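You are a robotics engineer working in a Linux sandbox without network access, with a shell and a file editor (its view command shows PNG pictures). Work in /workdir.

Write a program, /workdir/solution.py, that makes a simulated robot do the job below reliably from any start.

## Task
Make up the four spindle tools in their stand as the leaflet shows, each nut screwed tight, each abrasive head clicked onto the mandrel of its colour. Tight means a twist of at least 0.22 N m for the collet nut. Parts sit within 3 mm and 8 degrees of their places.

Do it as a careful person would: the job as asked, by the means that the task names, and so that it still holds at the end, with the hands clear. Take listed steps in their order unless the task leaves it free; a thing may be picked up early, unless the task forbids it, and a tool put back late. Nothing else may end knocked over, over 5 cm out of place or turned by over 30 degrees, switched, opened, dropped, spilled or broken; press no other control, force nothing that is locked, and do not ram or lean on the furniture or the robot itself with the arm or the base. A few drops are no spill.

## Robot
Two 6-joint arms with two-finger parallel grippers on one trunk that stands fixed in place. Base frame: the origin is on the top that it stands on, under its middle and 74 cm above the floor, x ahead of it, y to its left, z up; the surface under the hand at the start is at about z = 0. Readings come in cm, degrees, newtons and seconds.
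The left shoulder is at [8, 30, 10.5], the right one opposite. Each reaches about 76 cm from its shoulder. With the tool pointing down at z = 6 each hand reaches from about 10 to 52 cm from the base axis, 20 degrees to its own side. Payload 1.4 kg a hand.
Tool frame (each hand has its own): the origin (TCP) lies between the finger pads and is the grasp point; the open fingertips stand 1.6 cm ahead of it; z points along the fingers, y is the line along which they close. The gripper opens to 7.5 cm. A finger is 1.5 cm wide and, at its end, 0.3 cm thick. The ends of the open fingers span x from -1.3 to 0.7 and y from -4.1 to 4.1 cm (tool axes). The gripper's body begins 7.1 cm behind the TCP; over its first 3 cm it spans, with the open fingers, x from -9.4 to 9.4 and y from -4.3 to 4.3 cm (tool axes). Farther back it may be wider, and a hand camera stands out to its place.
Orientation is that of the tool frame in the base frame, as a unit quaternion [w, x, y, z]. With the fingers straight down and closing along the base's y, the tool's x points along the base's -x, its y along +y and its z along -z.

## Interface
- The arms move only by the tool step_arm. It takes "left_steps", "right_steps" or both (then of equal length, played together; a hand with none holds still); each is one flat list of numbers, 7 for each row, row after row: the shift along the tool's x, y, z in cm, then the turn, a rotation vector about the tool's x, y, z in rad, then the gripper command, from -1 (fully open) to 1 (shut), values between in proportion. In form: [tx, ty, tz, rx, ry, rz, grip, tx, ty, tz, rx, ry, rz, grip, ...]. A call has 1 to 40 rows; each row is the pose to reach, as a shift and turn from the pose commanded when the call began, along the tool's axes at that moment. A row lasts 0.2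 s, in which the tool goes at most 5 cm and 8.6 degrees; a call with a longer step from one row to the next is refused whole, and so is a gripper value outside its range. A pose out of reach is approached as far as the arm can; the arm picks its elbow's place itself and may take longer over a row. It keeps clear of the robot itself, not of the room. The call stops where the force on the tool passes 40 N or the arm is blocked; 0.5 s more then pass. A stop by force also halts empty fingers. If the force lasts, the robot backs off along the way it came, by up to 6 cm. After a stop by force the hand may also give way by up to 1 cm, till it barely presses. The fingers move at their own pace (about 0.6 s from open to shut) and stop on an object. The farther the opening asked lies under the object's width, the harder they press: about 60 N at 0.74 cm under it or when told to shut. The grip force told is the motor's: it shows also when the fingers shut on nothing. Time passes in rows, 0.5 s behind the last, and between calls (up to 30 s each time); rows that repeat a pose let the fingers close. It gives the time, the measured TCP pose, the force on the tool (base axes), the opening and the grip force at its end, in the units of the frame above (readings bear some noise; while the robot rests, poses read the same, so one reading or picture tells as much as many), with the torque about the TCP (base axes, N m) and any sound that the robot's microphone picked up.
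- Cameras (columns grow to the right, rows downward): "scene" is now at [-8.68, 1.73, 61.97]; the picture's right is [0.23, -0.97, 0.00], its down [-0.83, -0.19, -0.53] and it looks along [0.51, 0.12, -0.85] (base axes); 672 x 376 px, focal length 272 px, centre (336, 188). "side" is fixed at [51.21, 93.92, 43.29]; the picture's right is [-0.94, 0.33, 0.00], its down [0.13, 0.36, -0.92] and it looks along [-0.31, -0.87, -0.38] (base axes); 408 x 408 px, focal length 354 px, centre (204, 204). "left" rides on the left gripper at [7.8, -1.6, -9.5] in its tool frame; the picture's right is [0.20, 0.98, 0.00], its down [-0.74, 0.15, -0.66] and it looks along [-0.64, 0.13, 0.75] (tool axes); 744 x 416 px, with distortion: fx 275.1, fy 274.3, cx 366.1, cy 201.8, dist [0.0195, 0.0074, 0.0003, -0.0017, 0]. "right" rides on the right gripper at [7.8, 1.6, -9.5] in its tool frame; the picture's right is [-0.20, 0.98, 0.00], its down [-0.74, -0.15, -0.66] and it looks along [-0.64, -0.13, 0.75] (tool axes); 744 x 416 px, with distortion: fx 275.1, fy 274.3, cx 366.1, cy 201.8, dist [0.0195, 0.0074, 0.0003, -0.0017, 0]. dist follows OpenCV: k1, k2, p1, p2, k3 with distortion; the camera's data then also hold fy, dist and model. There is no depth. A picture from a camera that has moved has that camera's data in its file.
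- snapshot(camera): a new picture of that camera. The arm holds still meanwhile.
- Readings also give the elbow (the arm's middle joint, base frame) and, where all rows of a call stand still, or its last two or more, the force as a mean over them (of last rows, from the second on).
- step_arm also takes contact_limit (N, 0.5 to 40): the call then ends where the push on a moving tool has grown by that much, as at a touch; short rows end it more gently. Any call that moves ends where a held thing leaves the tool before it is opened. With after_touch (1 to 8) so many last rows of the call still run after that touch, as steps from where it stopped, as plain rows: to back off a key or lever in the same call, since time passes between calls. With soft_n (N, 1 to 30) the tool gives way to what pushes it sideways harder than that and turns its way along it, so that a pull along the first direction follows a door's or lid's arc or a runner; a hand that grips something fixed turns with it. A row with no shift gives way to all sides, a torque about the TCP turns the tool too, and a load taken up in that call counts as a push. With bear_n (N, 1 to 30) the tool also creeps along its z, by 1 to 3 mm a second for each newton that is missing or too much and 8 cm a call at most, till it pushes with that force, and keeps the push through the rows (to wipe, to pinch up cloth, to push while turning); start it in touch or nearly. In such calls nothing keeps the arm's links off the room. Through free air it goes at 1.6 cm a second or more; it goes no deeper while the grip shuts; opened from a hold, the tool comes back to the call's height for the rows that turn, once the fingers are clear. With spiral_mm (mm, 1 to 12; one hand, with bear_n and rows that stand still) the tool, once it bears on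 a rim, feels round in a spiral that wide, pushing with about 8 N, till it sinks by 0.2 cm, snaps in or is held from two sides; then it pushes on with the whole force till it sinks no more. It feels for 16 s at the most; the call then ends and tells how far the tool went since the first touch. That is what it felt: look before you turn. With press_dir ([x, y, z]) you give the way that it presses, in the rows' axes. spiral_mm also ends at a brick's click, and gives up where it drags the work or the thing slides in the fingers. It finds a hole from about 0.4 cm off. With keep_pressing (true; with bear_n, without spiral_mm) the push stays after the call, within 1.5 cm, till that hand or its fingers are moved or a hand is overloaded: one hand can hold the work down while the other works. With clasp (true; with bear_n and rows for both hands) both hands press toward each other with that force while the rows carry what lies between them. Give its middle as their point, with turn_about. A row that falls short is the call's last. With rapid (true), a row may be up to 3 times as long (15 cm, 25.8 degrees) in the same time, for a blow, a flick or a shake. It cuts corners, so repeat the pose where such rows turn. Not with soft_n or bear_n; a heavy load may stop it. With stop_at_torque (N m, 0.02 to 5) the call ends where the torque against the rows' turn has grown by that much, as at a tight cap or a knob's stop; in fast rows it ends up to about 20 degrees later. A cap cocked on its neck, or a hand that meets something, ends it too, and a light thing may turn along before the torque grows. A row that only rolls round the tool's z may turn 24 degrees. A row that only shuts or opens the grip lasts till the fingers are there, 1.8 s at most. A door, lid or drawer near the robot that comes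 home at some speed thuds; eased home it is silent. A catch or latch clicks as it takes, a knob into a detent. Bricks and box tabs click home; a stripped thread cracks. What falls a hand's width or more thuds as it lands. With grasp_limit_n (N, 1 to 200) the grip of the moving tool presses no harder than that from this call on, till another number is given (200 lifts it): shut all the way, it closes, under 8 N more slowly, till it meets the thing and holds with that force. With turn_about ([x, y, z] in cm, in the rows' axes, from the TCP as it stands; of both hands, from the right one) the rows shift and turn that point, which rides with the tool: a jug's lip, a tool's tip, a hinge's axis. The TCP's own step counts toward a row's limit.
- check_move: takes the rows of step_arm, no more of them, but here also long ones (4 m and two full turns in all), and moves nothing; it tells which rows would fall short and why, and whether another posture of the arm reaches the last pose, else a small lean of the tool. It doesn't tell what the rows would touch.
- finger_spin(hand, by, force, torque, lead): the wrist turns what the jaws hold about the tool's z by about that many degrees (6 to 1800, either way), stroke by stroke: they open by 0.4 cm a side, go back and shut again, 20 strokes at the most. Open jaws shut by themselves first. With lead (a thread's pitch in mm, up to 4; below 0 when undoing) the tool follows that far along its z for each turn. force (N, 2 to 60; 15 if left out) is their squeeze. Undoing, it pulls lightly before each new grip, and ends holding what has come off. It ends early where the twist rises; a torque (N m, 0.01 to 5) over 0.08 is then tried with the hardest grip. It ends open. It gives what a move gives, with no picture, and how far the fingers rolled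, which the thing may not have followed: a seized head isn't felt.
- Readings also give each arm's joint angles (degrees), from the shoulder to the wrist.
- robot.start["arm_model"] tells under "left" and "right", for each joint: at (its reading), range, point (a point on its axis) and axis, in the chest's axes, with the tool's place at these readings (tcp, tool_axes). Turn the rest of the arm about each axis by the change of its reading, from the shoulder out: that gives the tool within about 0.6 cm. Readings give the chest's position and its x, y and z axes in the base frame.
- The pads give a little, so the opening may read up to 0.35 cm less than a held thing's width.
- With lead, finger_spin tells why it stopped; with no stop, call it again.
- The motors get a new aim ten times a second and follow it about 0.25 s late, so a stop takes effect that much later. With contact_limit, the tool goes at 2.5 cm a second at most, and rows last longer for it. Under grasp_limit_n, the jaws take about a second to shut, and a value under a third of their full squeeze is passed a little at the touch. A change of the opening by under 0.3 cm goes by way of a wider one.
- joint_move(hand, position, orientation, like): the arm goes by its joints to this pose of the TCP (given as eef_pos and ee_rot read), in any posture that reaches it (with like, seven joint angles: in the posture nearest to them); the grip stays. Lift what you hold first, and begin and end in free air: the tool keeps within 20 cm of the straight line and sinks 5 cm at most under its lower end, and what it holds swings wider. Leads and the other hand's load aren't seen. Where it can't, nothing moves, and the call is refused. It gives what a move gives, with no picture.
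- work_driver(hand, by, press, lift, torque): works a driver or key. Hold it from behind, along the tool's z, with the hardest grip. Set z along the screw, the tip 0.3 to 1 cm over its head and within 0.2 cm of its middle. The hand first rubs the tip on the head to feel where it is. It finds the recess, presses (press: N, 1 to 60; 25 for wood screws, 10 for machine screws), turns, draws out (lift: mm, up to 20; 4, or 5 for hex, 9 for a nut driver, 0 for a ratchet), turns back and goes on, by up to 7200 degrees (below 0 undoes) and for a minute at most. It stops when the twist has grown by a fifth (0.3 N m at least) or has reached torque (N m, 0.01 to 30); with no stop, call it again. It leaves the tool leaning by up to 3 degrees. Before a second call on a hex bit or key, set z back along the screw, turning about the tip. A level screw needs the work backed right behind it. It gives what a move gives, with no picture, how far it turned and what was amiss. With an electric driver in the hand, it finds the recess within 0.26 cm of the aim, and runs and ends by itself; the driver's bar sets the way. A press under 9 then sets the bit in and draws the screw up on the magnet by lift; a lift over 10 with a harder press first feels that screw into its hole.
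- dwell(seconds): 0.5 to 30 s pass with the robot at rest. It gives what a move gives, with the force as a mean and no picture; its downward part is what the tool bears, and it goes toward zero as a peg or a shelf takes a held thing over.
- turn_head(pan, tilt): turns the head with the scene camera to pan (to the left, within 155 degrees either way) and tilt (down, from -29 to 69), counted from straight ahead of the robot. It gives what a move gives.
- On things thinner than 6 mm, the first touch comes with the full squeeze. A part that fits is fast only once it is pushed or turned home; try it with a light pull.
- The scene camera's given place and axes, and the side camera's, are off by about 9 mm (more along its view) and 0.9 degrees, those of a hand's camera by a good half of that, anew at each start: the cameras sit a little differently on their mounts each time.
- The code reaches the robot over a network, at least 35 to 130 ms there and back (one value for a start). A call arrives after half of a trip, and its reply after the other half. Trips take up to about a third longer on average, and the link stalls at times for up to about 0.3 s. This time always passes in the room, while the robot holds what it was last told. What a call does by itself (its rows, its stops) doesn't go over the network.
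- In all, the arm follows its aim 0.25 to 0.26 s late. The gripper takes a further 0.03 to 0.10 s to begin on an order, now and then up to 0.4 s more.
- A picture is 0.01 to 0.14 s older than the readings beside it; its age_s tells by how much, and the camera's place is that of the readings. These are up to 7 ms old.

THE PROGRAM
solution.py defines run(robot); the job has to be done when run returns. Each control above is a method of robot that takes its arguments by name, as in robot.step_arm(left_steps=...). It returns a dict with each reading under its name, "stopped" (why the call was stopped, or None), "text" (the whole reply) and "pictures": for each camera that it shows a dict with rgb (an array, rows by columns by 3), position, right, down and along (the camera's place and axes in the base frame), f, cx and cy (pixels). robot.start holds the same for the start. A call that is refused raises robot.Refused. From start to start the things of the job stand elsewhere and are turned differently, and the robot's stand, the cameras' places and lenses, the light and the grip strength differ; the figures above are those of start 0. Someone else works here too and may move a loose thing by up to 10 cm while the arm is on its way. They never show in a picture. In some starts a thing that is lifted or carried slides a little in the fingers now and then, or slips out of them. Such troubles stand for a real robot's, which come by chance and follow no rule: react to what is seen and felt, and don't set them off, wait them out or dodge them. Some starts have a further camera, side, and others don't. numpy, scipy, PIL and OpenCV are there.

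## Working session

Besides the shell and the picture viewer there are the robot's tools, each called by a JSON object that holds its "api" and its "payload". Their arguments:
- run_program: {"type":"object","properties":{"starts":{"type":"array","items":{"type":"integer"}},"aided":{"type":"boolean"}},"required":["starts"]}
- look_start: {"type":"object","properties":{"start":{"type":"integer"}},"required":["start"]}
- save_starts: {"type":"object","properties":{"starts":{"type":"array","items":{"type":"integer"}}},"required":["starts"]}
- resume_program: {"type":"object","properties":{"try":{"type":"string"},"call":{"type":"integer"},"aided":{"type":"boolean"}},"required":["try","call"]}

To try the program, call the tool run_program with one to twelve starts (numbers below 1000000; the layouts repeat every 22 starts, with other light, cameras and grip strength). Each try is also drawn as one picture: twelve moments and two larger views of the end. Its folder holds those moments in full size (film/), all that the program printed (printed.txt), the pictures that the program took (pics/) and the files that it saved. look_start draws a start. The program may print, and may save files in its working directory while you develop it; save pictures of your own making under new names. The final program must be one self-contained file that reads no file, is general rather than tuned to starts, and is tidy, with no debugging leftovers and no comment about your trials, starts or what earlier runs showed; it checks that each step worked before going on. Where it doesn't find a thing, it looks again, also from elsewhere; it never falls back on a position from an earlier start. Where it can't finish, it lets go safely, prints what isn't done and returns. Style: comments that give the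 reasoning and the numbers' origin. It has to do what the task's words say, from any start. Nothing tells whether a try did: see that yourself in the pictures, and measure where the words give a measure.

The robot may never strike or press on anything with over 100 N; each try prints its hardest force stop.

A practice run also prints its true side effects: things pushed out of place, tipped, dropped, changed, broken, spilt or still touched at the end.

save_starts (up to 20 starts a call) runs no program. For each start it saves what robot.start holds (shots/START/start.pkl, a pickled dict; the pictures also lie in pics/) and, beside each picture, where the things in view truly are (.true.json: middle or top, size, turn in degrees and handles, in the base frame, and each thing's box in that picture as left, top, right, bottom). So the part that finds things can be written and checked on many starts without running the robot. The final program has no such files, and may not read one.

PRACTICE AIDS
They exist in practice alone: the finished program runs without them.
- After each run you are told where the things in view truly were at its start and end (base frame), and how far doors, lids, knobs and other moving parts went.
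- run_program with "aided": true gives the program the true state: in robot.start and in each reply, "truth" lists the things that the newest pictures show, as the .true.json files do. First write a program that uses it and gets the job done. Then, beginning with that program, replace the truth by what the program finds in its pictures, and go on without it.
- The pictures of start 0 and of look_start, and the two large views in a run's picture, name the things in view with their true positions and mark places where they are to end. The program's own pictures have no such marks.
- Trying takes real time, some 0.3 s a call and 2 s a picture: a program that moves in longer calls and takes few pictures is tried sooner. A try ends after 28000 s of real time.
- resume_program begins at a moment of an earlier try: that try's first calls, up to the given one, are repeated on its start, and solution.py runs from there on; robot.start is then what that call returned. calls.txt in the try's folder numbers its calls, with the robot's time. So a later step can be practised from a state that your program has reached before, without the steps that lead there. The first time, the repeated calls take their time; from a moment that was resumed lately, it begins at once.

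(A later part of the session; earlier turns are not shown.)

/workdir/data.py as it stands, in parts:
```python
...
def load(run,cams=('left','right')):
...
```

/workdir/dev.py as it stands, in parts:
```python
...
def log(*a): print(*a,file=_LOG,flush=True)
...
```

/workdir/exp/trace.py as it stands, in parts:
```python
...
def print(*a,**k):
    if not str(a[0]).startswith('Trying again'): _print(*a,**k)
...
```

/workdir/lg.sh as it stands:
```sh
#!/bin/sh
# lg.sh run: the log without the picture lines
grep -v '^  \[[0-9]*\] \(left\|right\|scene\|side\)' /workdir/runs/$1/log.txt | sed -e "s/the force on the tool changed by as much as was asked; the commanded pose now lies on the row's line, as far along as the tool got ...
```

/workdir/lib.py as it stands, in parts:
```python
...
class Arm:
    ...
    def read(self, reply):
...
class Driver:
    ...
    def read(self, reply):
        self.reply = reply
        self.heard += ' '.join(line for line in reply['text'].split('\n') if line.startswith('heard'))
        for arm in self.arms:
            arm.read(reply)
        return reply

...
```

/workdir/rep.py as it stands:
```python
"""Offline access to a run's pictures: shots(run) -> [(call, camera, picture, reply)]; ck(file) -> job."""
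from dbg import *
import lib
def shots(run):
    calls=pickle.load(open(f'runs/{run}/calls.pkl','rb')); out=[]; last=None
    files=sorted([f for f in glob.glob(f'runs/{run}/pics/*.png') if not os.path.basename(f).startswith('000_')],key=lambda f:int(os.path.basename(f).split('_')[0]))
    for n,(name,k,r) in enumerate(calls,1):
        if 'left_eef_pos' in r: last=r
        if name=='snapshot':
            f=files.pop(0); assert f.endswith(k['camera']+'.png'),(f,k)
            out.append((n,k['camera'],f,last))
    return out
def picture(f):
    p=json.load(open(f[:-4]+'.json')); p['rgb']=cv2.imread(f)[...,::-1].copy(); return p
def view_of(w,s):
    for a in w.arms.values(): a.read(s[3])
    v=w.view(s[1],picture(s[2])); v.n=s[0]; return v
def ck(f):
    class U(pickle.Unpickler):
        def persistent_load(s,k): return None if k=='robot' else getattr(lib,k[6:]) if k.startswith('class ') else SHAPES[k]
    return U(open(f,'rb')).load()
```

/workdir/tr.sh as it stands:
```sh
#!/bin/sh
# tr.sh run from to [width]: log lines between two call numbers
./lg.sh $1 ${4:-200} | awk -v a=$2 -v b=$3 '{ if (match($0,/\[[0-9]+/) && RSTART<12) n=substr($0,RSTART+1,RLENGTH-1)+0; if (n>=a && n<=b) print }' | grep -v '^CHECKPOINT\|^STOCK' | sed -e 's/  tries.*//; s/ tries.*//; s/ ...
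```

```bash
cd /workdir && ./tr.sh 023_start5 165 258 | cut -c1-190 | head -70
```

```text
[168 t344] took (3.07,-0.00,8.23) t158.0 y147.9 w3.14 F[-1.6, -2.3, 0.1] T[0.1, -0.05, 0.06]
[170 t345] see chuck H (3.02,-0.00,8.27) t157.8 y147.9 share 0.88 -> (20.70,-14.10,2.90) t1.1 y131.4
  [171] step_arm {} stopped in row 9 (right hand): the held thing left the tool; the commanded pose is now the measured one ['stopped in row 9 (right hand): the held thing left the tool; the
TROUBLE [171] the chuck slipped out of the fingers
[171 t349] LOSE chuck (24.53,-24.86,8.97) t16.0 y134.3
[171 t349] RESTOCK {'chuck': 1} ['(24.53,-24.86,8.97) t16.0 y134.3']
  search chuck 1s (20,-35,2.0) t91 g324 m2.7 s0.43 | (20,-35,2.4) t97 g190 m1.6 s0.34 | (20,-31,9.6) t176 g138 m1.9 s0.20 | (19,-30,9.6) t177 g147 m1.9 s0.16
[181 t370] stock taken; missing {'chuck': 1}
  search chuck 1s (19,-24,1.8) t90 g904 m3.4 s0.77 | (20,-35,2.5) t96 g704 m2.7 s0.42 | (20,-30,9.6) t171 g355 m1.9 s0.20 | (20,-29,9.8) t175 g250 m1.3 s0.17
[196 t417] stock taken; missing {}
[196 t417] leg chuck (18.71,-23.84,1.77) t90.2 y34.9 right lean58 cost 3.1 
[198 t422] see chuck (18.64,-23.76,1.88) t91.3 y5.2 share 0.9
[198 t422] leg chuck (18.64,-23.76,1.88) t91.3 y5.2 right lean58 cost 3.2 
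[200 t426] see chuck (18.57,-23.81,1.77) t90.2 y-173.1 share 0.82
[200 t426] leg chuck (18.57,-23.81,1.77) t90.2 y-173.1 right lean58 cost 4.2 
[202 t428] see chuck (18.58,-23.80,1.77) t89.5 y-170.6 share 0.81
[202 t428] leg chuck (18.58,-23.80,1.77) t89.5 y-170.6 right lean58 cost 3.0 
[204 t431] see chuck (18.57,-23.77,1.72) t89.7 y-171.5 share 0.81
[207 t436] took (6.85,-0.00,4.91) t122.4 y-162.9 w3.14 F[-2.3, 2.7, 0.2] T[-0.05, -0.18, 0.01]
[209 t437] see chuck H (6.90,-0.00,4.83) t122.3 y-162.7 share 0.94 -> (18.81,-24.80,3.42) t85.8 y-148.5
[211 t446] see chuck H (6.93,0.00,4.77) t121.6 y-162.4 share 0.97 -> (30.95,-28.09,7.23) t6.7 y-1.9
[214 t448] see chuck H (6.95,0.01,4.74) t121.4 y-162.3 share 0.95 -> (33.02,-28.36,6.65) t0.2 y-0.1
  [215] step_arm {'contact_limit': 9} stopped in row 11 (right hand): TOUCH ["stopped in row 11 (right hand): TOUCH"]
[215 t451] press from (33.47,-28.46,2.10) t0.3 y-0.1 w3.12 F[0.9, 2.0, -2.3] T[0.0, -0.17, -0.02]
[216 t454] pressed (8, None) (33.72,-28.38,1.90) t1.0 y0.1 w3.12 F[-7.1, 0.8, 0.8] T[-0.05, 0.05, -0.03]
[216 t454] press from (33.72,-28.38,1.90) t1.0 y0.1 w3.12 F[-7.1, 0.8, 0.8] T[-0.05, 0.05, -0.03]
[217 t456] pressed (8, None) (34.18,-28.33,2.03) t2.0 y0.2 w3.14 F[-4.2, -0.3, 1.7] T[-0.03, -0.02, -0.02]
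[221 t463] INSERT chuck False (35.39,-28.55,1.93) t6.1 y-16.2 seat (33.06,-28.42,1.35) t0.0 y-0.3 w3.08 F[-6.5, -3.0, 6.6] T[-0.14, 0.12, 0.06]
[226 t468] see chuck H (7.08,0.00,4.56) t121.5 y-162.3 share 0.92 -> (32.85,-28.44,6.76) t0.3 y-0.1
[230 t471] see chuck H (7.15,0.00,4.47) t120.7 y-161.9 share 0.92 -> (32.94,-28.47,6.77) t0.8 y-0.1
[233 t473] see chuck H (7.18,0.00,4.43) t120.2 y-161.6 share 0.93 -> (33.07,-28.32,6.67) t0.3 y-0.0
  [234] step_arm {'contact_limit': 9} stopped in row 11 (right hand): TOUCH ["stopped in row 11 (right hand): TOUCH"]
[234 t476] press from (33.33,-28.27,2.06) t0.2 y0.1 w3.02 F[-0.1, 0.4, -2.1] T[0.03, -0.16, -0.01]
[235 t479] pressed (8, None) (33.59,-28.29,1.86) t0.7 y0.1 w3.02 F[-5.9, 0.8, 1.2] T[-0.06, 0.0, -0.01]
[235 t479] press from (33.59,-28.29,1.86) t0.7 y0.1 w3.02 F[-5.9, 0.8, 1.2] T[-0.06, 0.0, -0.01]
[236 t481] pressed (8, None) (33.92,-28.24,1.87) t1.5 y0.2 w3.02 F[-4.7, 0.0, 3.2] T[-0.09, 0.07, -0.08]
[240 t489] INSERT chuck False (35.01,-28.53,1.81) t5.5 y-15.9 seat (33.06,-28.42,1.35) t0.0 y-0.3 w3.02 F[-4.0, -0.9, 5.1] T[-0.19, 0.0, 0.1]
[245 t493] see chuck H (7.16,0.00,4.44) t121.4 y-162.2 share 0.91 -> (33.18,-28.37,6.77) t1.4 y0.0
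[249 t496] see chuck H (7.15,-0.00,4.45) t121.7 y-162.4 share 0.93 -> (32.98,-28.50,6.72) t0.2 y-0.4
  [250] step_arm {'contact_limit': 9} stopped in row 12 (right hand): TOUCH ["stopped in row 12 (right hand): TOUCH"]
[250 t500] press from (33.28,-28.48,1.97) t0.2 y-0.3 w3.02 F[-0.1, 0.6, -2.6] T[0.0, -0.18, -0.04]
[251 t502] pressed (8, None) (33.61,-28.43,1.83) t0.8 y-0.2 w3.02 F[-5.0, -1.1, 4.8] T[-0.01, 0.11, 0.01]
[251 t502] press from (33.61,-28.43,1.83) t0.8 y-0.2 w3.02 F[-5.0, -1.1, 4.8] T[-0.01, 0.11, 0.01]
[252 t505] pressed (8, None) (33.67,-28.44,1.77) t0.9 y-0.2 w3.02 F[-6.1, 0.5, 3.8] T[-0.02, 0.1, -0.01]
[256 t512] INSERT chuck False (34.95,-28.67,1.83) t5.1 y-16.4 seat (33.06,-28.42,1.35) t0.0 y-0.3 w3.02 F[-3.3, 1.2, 6.5] T[-0.17, 0.03, 0.06]
TROUBLE [257] the chuck would not go in
TROUBLE [257] no free path for the right arm
TROUBLE [257] no free path for the right arm
TROUBLE [257] no free path for the right arm
TROUBLE [257] no free path for the right arm
TROUBLE [257] no free path for the right arm
TROUBLE [257] no free path for the right arm
TROUBLE [257] no free path for the right arm
TROUBLE [257] no free path for the right arm
TROUBLE [257] no free path for the right arm
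TROUBLE [257] no free path for the right arm
TROUBLE [257] no free path for the right arm
TROUBLE [257] no free path for the right arm
TROUBLE [257] no free path for the right arm
TROUBLE [257] no free path for the right arm
TROUBLE [257] no free path for the right arm
TROUBLE [257] no free path for the right arm
TROUBLE [257] no free path for the right arm
TROUBLE [257] no free path for the right arm
TROUBLE [257] no free path for the right arm
TROUBLE [257] no free path for the right arm
  [258] step_arm {'contact_limit': 9} stopped in row 11 (right hand): TOUCH ["stopped in row 11 (right hand): TOUCH"]
```

```bash
cd /workdir && python - <<'EOF'
import re,glob,collections
S=collections.defaultdict(list)
for f in sorted(glob.glob('runs/02[13]_start*/log.txt')):
    L=open(f).read().split('\n'); pr=[]; lean=None
    for l in L:
        m=re.search(r'\] leg .* lean(-?\d+)',l)
        if m: lean=m[1]
        m=re.search(r'press from \(([-\d.]+),([-\d.]+),([-\d.]+)\)',l)
        if m: pr.append([float(x) for x in m.groups()])
        m=re.search(r'pressed \((\d+), (\w+)\) \(([-\d.]+),([-\d.]+),([-\d.]+)\)',l)
        if m: pr[-1]=f"{'S' if m[2]!='None' else 'p'}{pr[-1][2]:.2f}>{float(m[5]):.2f}({float(m[3])-pr[-1][0]:+.1f},{float(m[4])-pr[-1][1]:+.1f})"
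        m=re.search(r'INSERT (.*?) (True|False) \(([-\d.]+),([-\d.]+),([-\d.]+)\).*seat \(([-\d.]+),([-\d.]+),([-\d.]+)',l)
        if m:
            k=m[1].split()[-1]; k='shank' if k in('bit','mandrel') else k; S[k].append((f[5:-8].replace('_start','/'),lean,m[2][0],round(float(m[5])-float(m[8]),2),pr)); pr=[]
for k,v in S.items():
    odd=[x for x in v if x[4] or x[2]=='F']; print(k,len(v),'with presses',len(odd))
    for x in odd[:14]: print('   ',*x[:4],*x[4])
EOF
```

```text
chuck 48 with presses 16
    021/10 22 T 0.17 p1.80>1.69(+0.0,+0.0) p1.69>1.69(-0.0,-0.0)
    021/10 28 T -0.03 p1.53>1.32(+0.1,-0.1)
    023/0 22 T -0.04 p1.50>1.31(-0.0,-0.0)
    023/0 22 T -0.04 S6.37>1.31(+0.2,-0.4)
    023/1 40 T -0.24 S5.92>1.11(+0.7,-0.9)
    023/10 28 T 0.29 p1.75>1.72(+0.0,+0.0) p1.72>1.70(-0.0,+0.0)
    023/10 34 T -0.06 S5.22>1.29(+0.2,-0.2)
    023/3 28 T -0.04 p1.54>1.31(+0.0,-0.0)
    023/4 28 T -0.16 p1.75>1.71(-0.0,-0.0) p1.71>1.66(+0.0,+0.1)
    023/5 46 T 0.14 p1.62>1.49(+0.1,+0.1)
    023/5 28 T -0.05 p1.71>1.30(-0.0,-0.1)
    023/5 58 F 0.58 p2.10>1.90(+0.2,+0.1) p1.90>2.03(+0.5,+0.1)
    023/5 58 F 0.46 p2.06>1.86(+0.3,-0.0) p1.86>1.87(+0.3,+0.1)
    023/5 58 F 0.48 p1.97>1.83(+0.3,+0.1) p1.83>1.77(+0.1,-0.0)
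collet 33 with presses 10
    021/6 22 T 0.38 p9.33>9.22(+0.0,+0.0)
    021/6 28 T 0.44 p9.33>9.32(-0.0,-0.0) p9.32>9.28(-0.0,-0.0)
    021/6 28 T 0.47 p9.51>9.36(-0.0,-0.1) p9.36>9.32(+0.0,+0.0)
    021/6 34 T 0.14 S11.22>8.96(-0.0,-0.1)
    023/0 22 T 0.39 p9.36>9.23(+0.0,+0.1)
    023/2 22 T 0.41 p9.29>9.24(+0.0,-0.1)
    023/3 22 T 0.48 p9.47>9.36(+0.0,+0.0) p9.36>9.35(-0.0,-0.0)
    023/4 22 T 0.43 p9.33>9.29(+0.0,+0.0) p9.29>9.25(+0.0,+0.0)
    023/8 22 T 0.38 p9.33>9.22(+0.0,+0.1)
    023/8 22 T 0.38 p9.29>9.18(+0.0,-0.0)
shank 44 with presses 29
    021/10 40 T 0.16 p8.10>7.85(+0.0,-0.1) p7.85>7.81(-0.0,-0.0)
    021/10 28 F 0.57 p8.31>8.24(+0.0,-0.1) p8.24>8.22(+0.0,-0.0)
    021/10 28 F 0.55 p8.26>8.20(+0.0,-0.1) p8.20>8.20(+0.0,-0.0)
    021/10 28 F 0.62 p8.32>8.27(+0.0,+0.1) p8.27>8.27(+0.0,+0.0)
    021/6 28 T -0.31 S12.15>7.35(-0.0,+0.2)
    021/6 22 T -0.3 S11.84>7.35(+0.2,+0.3)
    021/8 28 F 0.81 p8.54>8.45(+0.1,+0.0) p8.45>8.44(-0.0,-0.1)
    021/8 28 F 1.69 S9.40>9.33(+0.0,-0.1) S9.33>9.32(+0.0,+0.1)
    021/8 28 F 1.72 S9.49>9.38(+0.1,+0.0) S9.38>9.35(+0.0,-0.0)
    021/8 22 F 5.27 S12.99>12.93(+0.0,+0.1) S12.93>12.89(+0.0,+0.1)
    021/8 22 F 2.04 S10.41>10.22(+0.1,+0.1) S10.22>9.66(+0.2,-0.1)
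    021/8 22 F 1.94 S9.65>9.55(+0.0,+0.0) S9.55>9.56(+0.0,-0.0)
    021/8 22 T -0.08 S11.93>7.55(+0.2,-0.0)
    021/8 34 T -0.74 S11.72>6.91(+0.2,+0.4)
nut 28 with presses 8
    021/6 22 T -0.23 S15.93>10.43(+0.0,+0.3)
    021/8 40 T -0.29 S15.91>10.36(+0.3,+0.1)
    021/8 16 T -0.13 S12.78>10.52(-0.1,-0.1)
    023/2 16 T -0.24 S12.70>10.41(-0.1,+0.2)
    023/2 16 T -0.18 S12.80>10.48(+0.1,+0.3)
    023/4 34 T -0.25 S16.08>10.41(+0.0,+0.3)
    023/8 28 T -0.24 S15.94>10.40(-0.0,+0.5)
    023/8 14 T -0.03 p10.91>10.61(-0.0,+0.1)
wheel 7 with presses 7
    021/10 28 T -0.69 p15.06>14.15(+0.2,-0.1)
    021/6 34 T -0.32 S15.92>14.54(+0.3,+0.5)
    021/8 28 T -0.59 p15.01>14.24(+0.5,-0.1)
    023/10 28 T -0.65 p15.15>14.19(+0.1,+0.0)
    023/2 28 T -0.81 p15.16>14.06(+0.1,+0.1)
    023/4 28 T -0.55 p15.19>14.29(+0.2,-0.0)
    023/8 28 T -0.59 p15.09>14.25(+0.3,-0.1)
bob 10 with presses 10
    021/6 34 T -0.59 p15.19>14.26(+0.3,+0.5)
    021/8 40 F -0.28 p15.28>14.88(+1.5,+2.6) p14.88>14.56(+0.1,+0.8)
    021/8 40 T 0.13 S15.65>14.97(+0.4,+0.6)
    023/0 16 T -0.42 p15.05>14.45(+0.0,+0.0)
    023/2 28 T -0.66 p15.16>14.21(+0.1,+0.1)
    023/3 34 T -0.09 S16.42>14.77(+0.1,+0.4)
    023/4 28 T -0.47 p15.19>14.36(+0.1,-0.1)
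    023/8 40 F -0.29 p15.20>14.86(+1.5,+2.6) p14.86>14.55(+0.1,+0.7)
    023/8 40 F -0.18 S16.27>14.94(+0.6,+1.1) p14.94>14.66(+0.7,+1.3)
    023/8 40 T -0.14 p14.93>14.70(+1.2,+2.2)
pad 9 with presses 9
    021/6 28 T -0.52 p15.13>14.34(+0.0,+0.1)
    021/8 28 T -0.52 p15.33>14.34(+0.1,-0.0)
    023/1 28 T -0.58 p15.22>14.32(+0.1,-0.1)
    023/10 34 T -0.37 p15.31>14.49(+0.4,+0.5)
    023/2 22 T -0.48 p15.14>14.39(+0.1,+0.0)
    023/3 28 F 0.88 S15.94>15.82(+0.0,-0.1) S15.82>15.78(-0.1,-0.1)
    023/3 28 T -0.52 p15.32>14.38(+0.0,-0.1)
    023/4 28 T -0.58 p15.21>14.25(+0.1,+0.0)
    023/8 34 T -0.12 S15.75>14.71(+0.1,+0.1)
```

```bash
cd /workdir && grep -n 'felt bob' runs/023_start8/log.txt | grep -v STOCK | tail -22 | cut -c1-170 | head -12; ./tr.sh 023_start8 765 795 | cut -c1-200 | grep -v 'see felt' | head -24; python - <<'EOF'
from rep import *
calls=pickle.load(open('runs/023_start8/calls.pkl','rb'))
for n,(name,k,r) in enumerate(calls,1):
    if 'bear_n' in k and n>740:
        s='left' if 'left_steps' in k else 'right'; print(n,s,k['bear_n'],np.round(k['press_dir'],2),calls[n-2][2][s+'_joint angles'],'->',r[s+'_joint angles'],[l for l in r['text'].split('\n') if not l.startswith(('left_','right_','chest','head pan','t:'))])
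EOF
```

```text
36:  search felt bob 1s (66,38,0.0) t0 g22 m266.8 s0.00 | (12,13,0.0) t0 g13 m13.6 s0.00 | (2,20,0.4) t9 g3 m5.5 s0.00 | (68,37,0.7) t40 g14 m14492223297.7 s0.00
37:[63 t104] stock taken; missing {'felt bob': 1}
55:  search felt bob 1s (5,-21,1.3) t23 g7 m6593017008.9 s0.04 | (54,-20,-0.0) t0 g16 m3.2 s0.83 | (12,13,0.4) t9 g10 m7.2 s0.00 | (67,35,1.0) t57 g8 m8475386938.5 s0.00 
503:[740 t1385] leg felt bob (53.68,-20.45,0.00) t0.1 y79.6 right lean40 cost 1.5  cpu0.1
505:[743 t1395] see felt bob (53.67,-20.45,0.00) t0.1 y79.6 share 0.84  tries []
507:[745 t1397] see felt bob (53.86,-20.52,0.00) t0.1 y79.6 share 0.79  tries []
510:[751 t1403] see felt bob H (1.56,0.00,2.63) t138.9 y105.3 share 0.62 -> (53.90,-20.51,3.08) t1.1 y79.5 tries [0.61 0.62]
512:[753 t1408] see felt bob H (1.56,0.00,2.64) t138.6 y105.2 share 0.59 -> (32.74,13.96,18.07) t0.4 y130.0 tries [0.56 0.57 0.24 0.38 0.54 0.4  0.23 0.28 0.38 0.57]
514:[757 t1414] see felt bob H (1.55,0.00,2.65) t138.5 y105.2 share 0.59 -> (32.88,14.10,16.79) t0.4 y130.2 tries [0.58 0.57 0.21 0.37 0.56 0.36 0.21 0.26 0.38 0.56]
516:[761 t1419] see felt bob H (1.55,0.00,2.66) t138.4 y105.2 share 0.58 -> (32.81,14.00,16.76) t0.1 y130.2 tries [0.56 0.56 0.22 0.38 0.56 0.33 0.24 0.26 0.37 0.56]
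521:[764 t1429] INSERT felt bob False (34.55,17.48,14.55) t11.6 y131.0 seat (32.89,13.96,14.84) t0.0 y0.0 w3.0 F[-2.8, -4.5, 18.7] T[-0.17, 0.04, -0.05]
523:[769 t1433] see felt bob H (1.56,0.00,2.66) t138.3 y105.2 share 0.57 -> (32.65,13.71,16.55) t1.0 y130.6 tries [0.54 0.54 0.23 0.35 0.54 0.45 0.2  0.26 0.32 0.54]
  [778] step_arm {'contact_limit': 9} stopped in row 2 (right hand): TOUCH ["stopped in row 2 (right hand): TOUCH"]
[778 t1448] press from (32.88,14.01,16.27) t0.3 y130.6 w3.0 F[-4.4, -5.6, -4.6] T[0.04, -0.02, 0.0]
  [779] step_arm {'bear_n': 20, 'press_dir': [0.6636481368097987, -0.0003270933574318393, 0.7480448138439423], 'spiral_mm': 3} None ['the right tool went since the first touch: [0.46, 0.68, -0.09]']
[779 t1454] pressed (20, 3) (33.48,15.11,14.94) t4.9 y130.9 w3.0 F[-4.0, -5.0, 8.5] T[-0.02, -0.01, -0.03]
[779 t1454] press from (33.48,15.11,14.94) t4.9 y130.9 w3.0 F[-4.0, -5.0, 8.5] T[-0.02, -0.01, -0.03]
[780 t1457] pressed (20, None) (34.20,16.38,14.66) t9.7 y131.2 w3.0 F[-1.2, -2.4, 17.9] T[-0.3, 0.17, 0.02]
[780 t1457] INSERT felt bob False (34.20,16.38,14.66) t9.7 y131.2 seat (32.89,13.96,14.84) t0.0 y0.0 w3.0 F[-1.2, -2.4, 17.9] T[-0.3, 0.17, 0.02]
[790 t1470] press from (32.95,14.11,14.93) t0.5 y130.6 w3.0 F[2.9, 2.7, 7.1] T[-0.2, 0.11, 0.02]
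  [791] step_arm {'bear_n': 20, 'press_dir': [0.6750445187836389, 0.00039738162555042633, 0.7377768902236024]} None ['heard: snap']
[791 t1473] pressed (20, None) (34.18,16.27,14.70) t7.8 y130.9 w3.0 F[-2.0, -3.0, 17.4] T[-0.43, 0.17, -0.08]
[791 t1473] INSERT felt bob True (34.18,16.27,14.70) t7.8 y130.9 seat (32.89,13.96,14.84) t0.0 y0.0 w3.0 F[-2.0, -3.0, 17.4] T[-0.43, 0.17, -0.08]
[794 t1475] SEATED felt bob True [-0.   -0.04  0.06] tilt 1.0
[794 t1475] leg disc pad (15.19,-0.71,-0.01) t0.0 y142.0 left lean28 cost 1.2 
TROUBLE [794] no free path for the right arm
[794 t1475] leg disc pad (15.19,-0.71,-0.01) t0.0 y142.0 left lean28 cost 1.2 
TROUBLE [794] no free path for the right arm
[794 t1475] leg disc pad (15.19,-0.71,-0.01) t0.0 y142.0 right lean34 cost 1.3 
763 right 20 [0.67 0.   0.74] [57.6, 24.7, 0.0, 68.3, 43.3, 86.4, -1.4] -> [57.8, 23.1, 0.0, 76.4, 28.3, 86.5, -1.3] ["right joints allow a turn about the tool's z of: [120.0, -120.0]"]
764 right 20 [0.77 0.01 0.64] [57.8, 23.1, 0.0, 76.4, 28.3, 86.5, -1.3] -> [57.9, 22.2, 0.0, 80.1, 22.8, 86.2, -1.3] ["right joints allow a turn about the tool's z of: [120.0, -120.0]"]
779 right 20 [ 0.66 -0.    0.75] [57.4, 25.7, 0.0, 64.0, 47.2, 85.8, -1.8] -> [57.4, 22.2, 0.0, 75.0, 34.4, 85.7, -1.9] ["right joints allow a turn about the tool's z of: [120.0, -120.0]", 'the right tool went since the first touch: [0.46, 0.68, -0.09]']
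780 right 20 [0.73 0.   0.68] [57.4, 22.2, 0.0, 75.0, 34.4, 85.7, -1.9] -> [57.5, 21.2, 0.0, 80.2, 25.4, 85.8, -1.9] ["right joints allow a turn about the tool's z of: [120.0, -120.0]"]
791 right 20 [0.68 0.   0.74] [57.4, 24.2, 0.0, 69.7, 42.1, 85.8, -1.8] -> [57.5, 22.5, 0.0, 77.1, 29.0, 85.8, -1.7] ["right joints allow a turn about the tool's z of: [120.0, -120.0]", 'heard: snap']
812 right 20 [ 0.54 -0.01  0.84] [53.3, 20.8, 0.0, 67.7, 57.8, 89.1, 3.6] -> [53.5, 18.8, 0.0, 73.5, 52.6, 89.5, 3.6] ["right joints allow a turn about the tool's z of: [110.0, -120.0]", 'the right tool went since the first touch: [-0.03, 0.06, -0.57]', 'heard: snap', 'stopped in row 3 (right hand): it sank and bears again, or is held from two sides; the commanded pose is now the measured one']
```

```bash
cd /workdir; ls; wc -l src/*; cat go.sh build.sh
```

```text
at.py
build.sh
cal1.py
cal2.py
crop.py
data.py
dbg.py
dev.py
eng.py
exp
fing.py
go.sh
ins.py
kfit.py
kin.py
lg.sh
lib.py
meas.py
mk.sh
mod.py
mont.py
ortho.py
pics
rep.py
replay.py
resurvey.py
rob.py
runs
self1.py
self2.py
self3.py
self4.py
sfm.py
sfm2.py
shots
slips.py
solution.py
src
start0
stiff.py
sub.py
sv2.py
tmp
top.py
tr.sh
up.py
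   173 src/a_geometry.py
   232 src/b_models.py
   156 src/c_pictures.py
   290 src/d_world.py
   194 src/e_search.py
   203 src/f_planning.py
   102 src/g_motion.py
   187 src/h_survey.py
   223 src/i_handling.py
   294 src/j_job.py
  2054 total
#!/bin/sh
# go.sh [run call]: solution.py with tracing; with arguments, set to resume from that checkpoint
cd /workdir; ./build.sh dev.py exp/trace.py
[ -n "$1" ] && echo "RESUME=('$1',$2)" >> solution.py
python -c "import ast;ast.parse(open('solution.py').read())"
#!/bin/sh
# build.sh [extra files]: lib.py = all of src; solution.py = lib + extras
cd /workdir; cat src/*.py > lib.py; cat lib.py "$@" > solution.py
```

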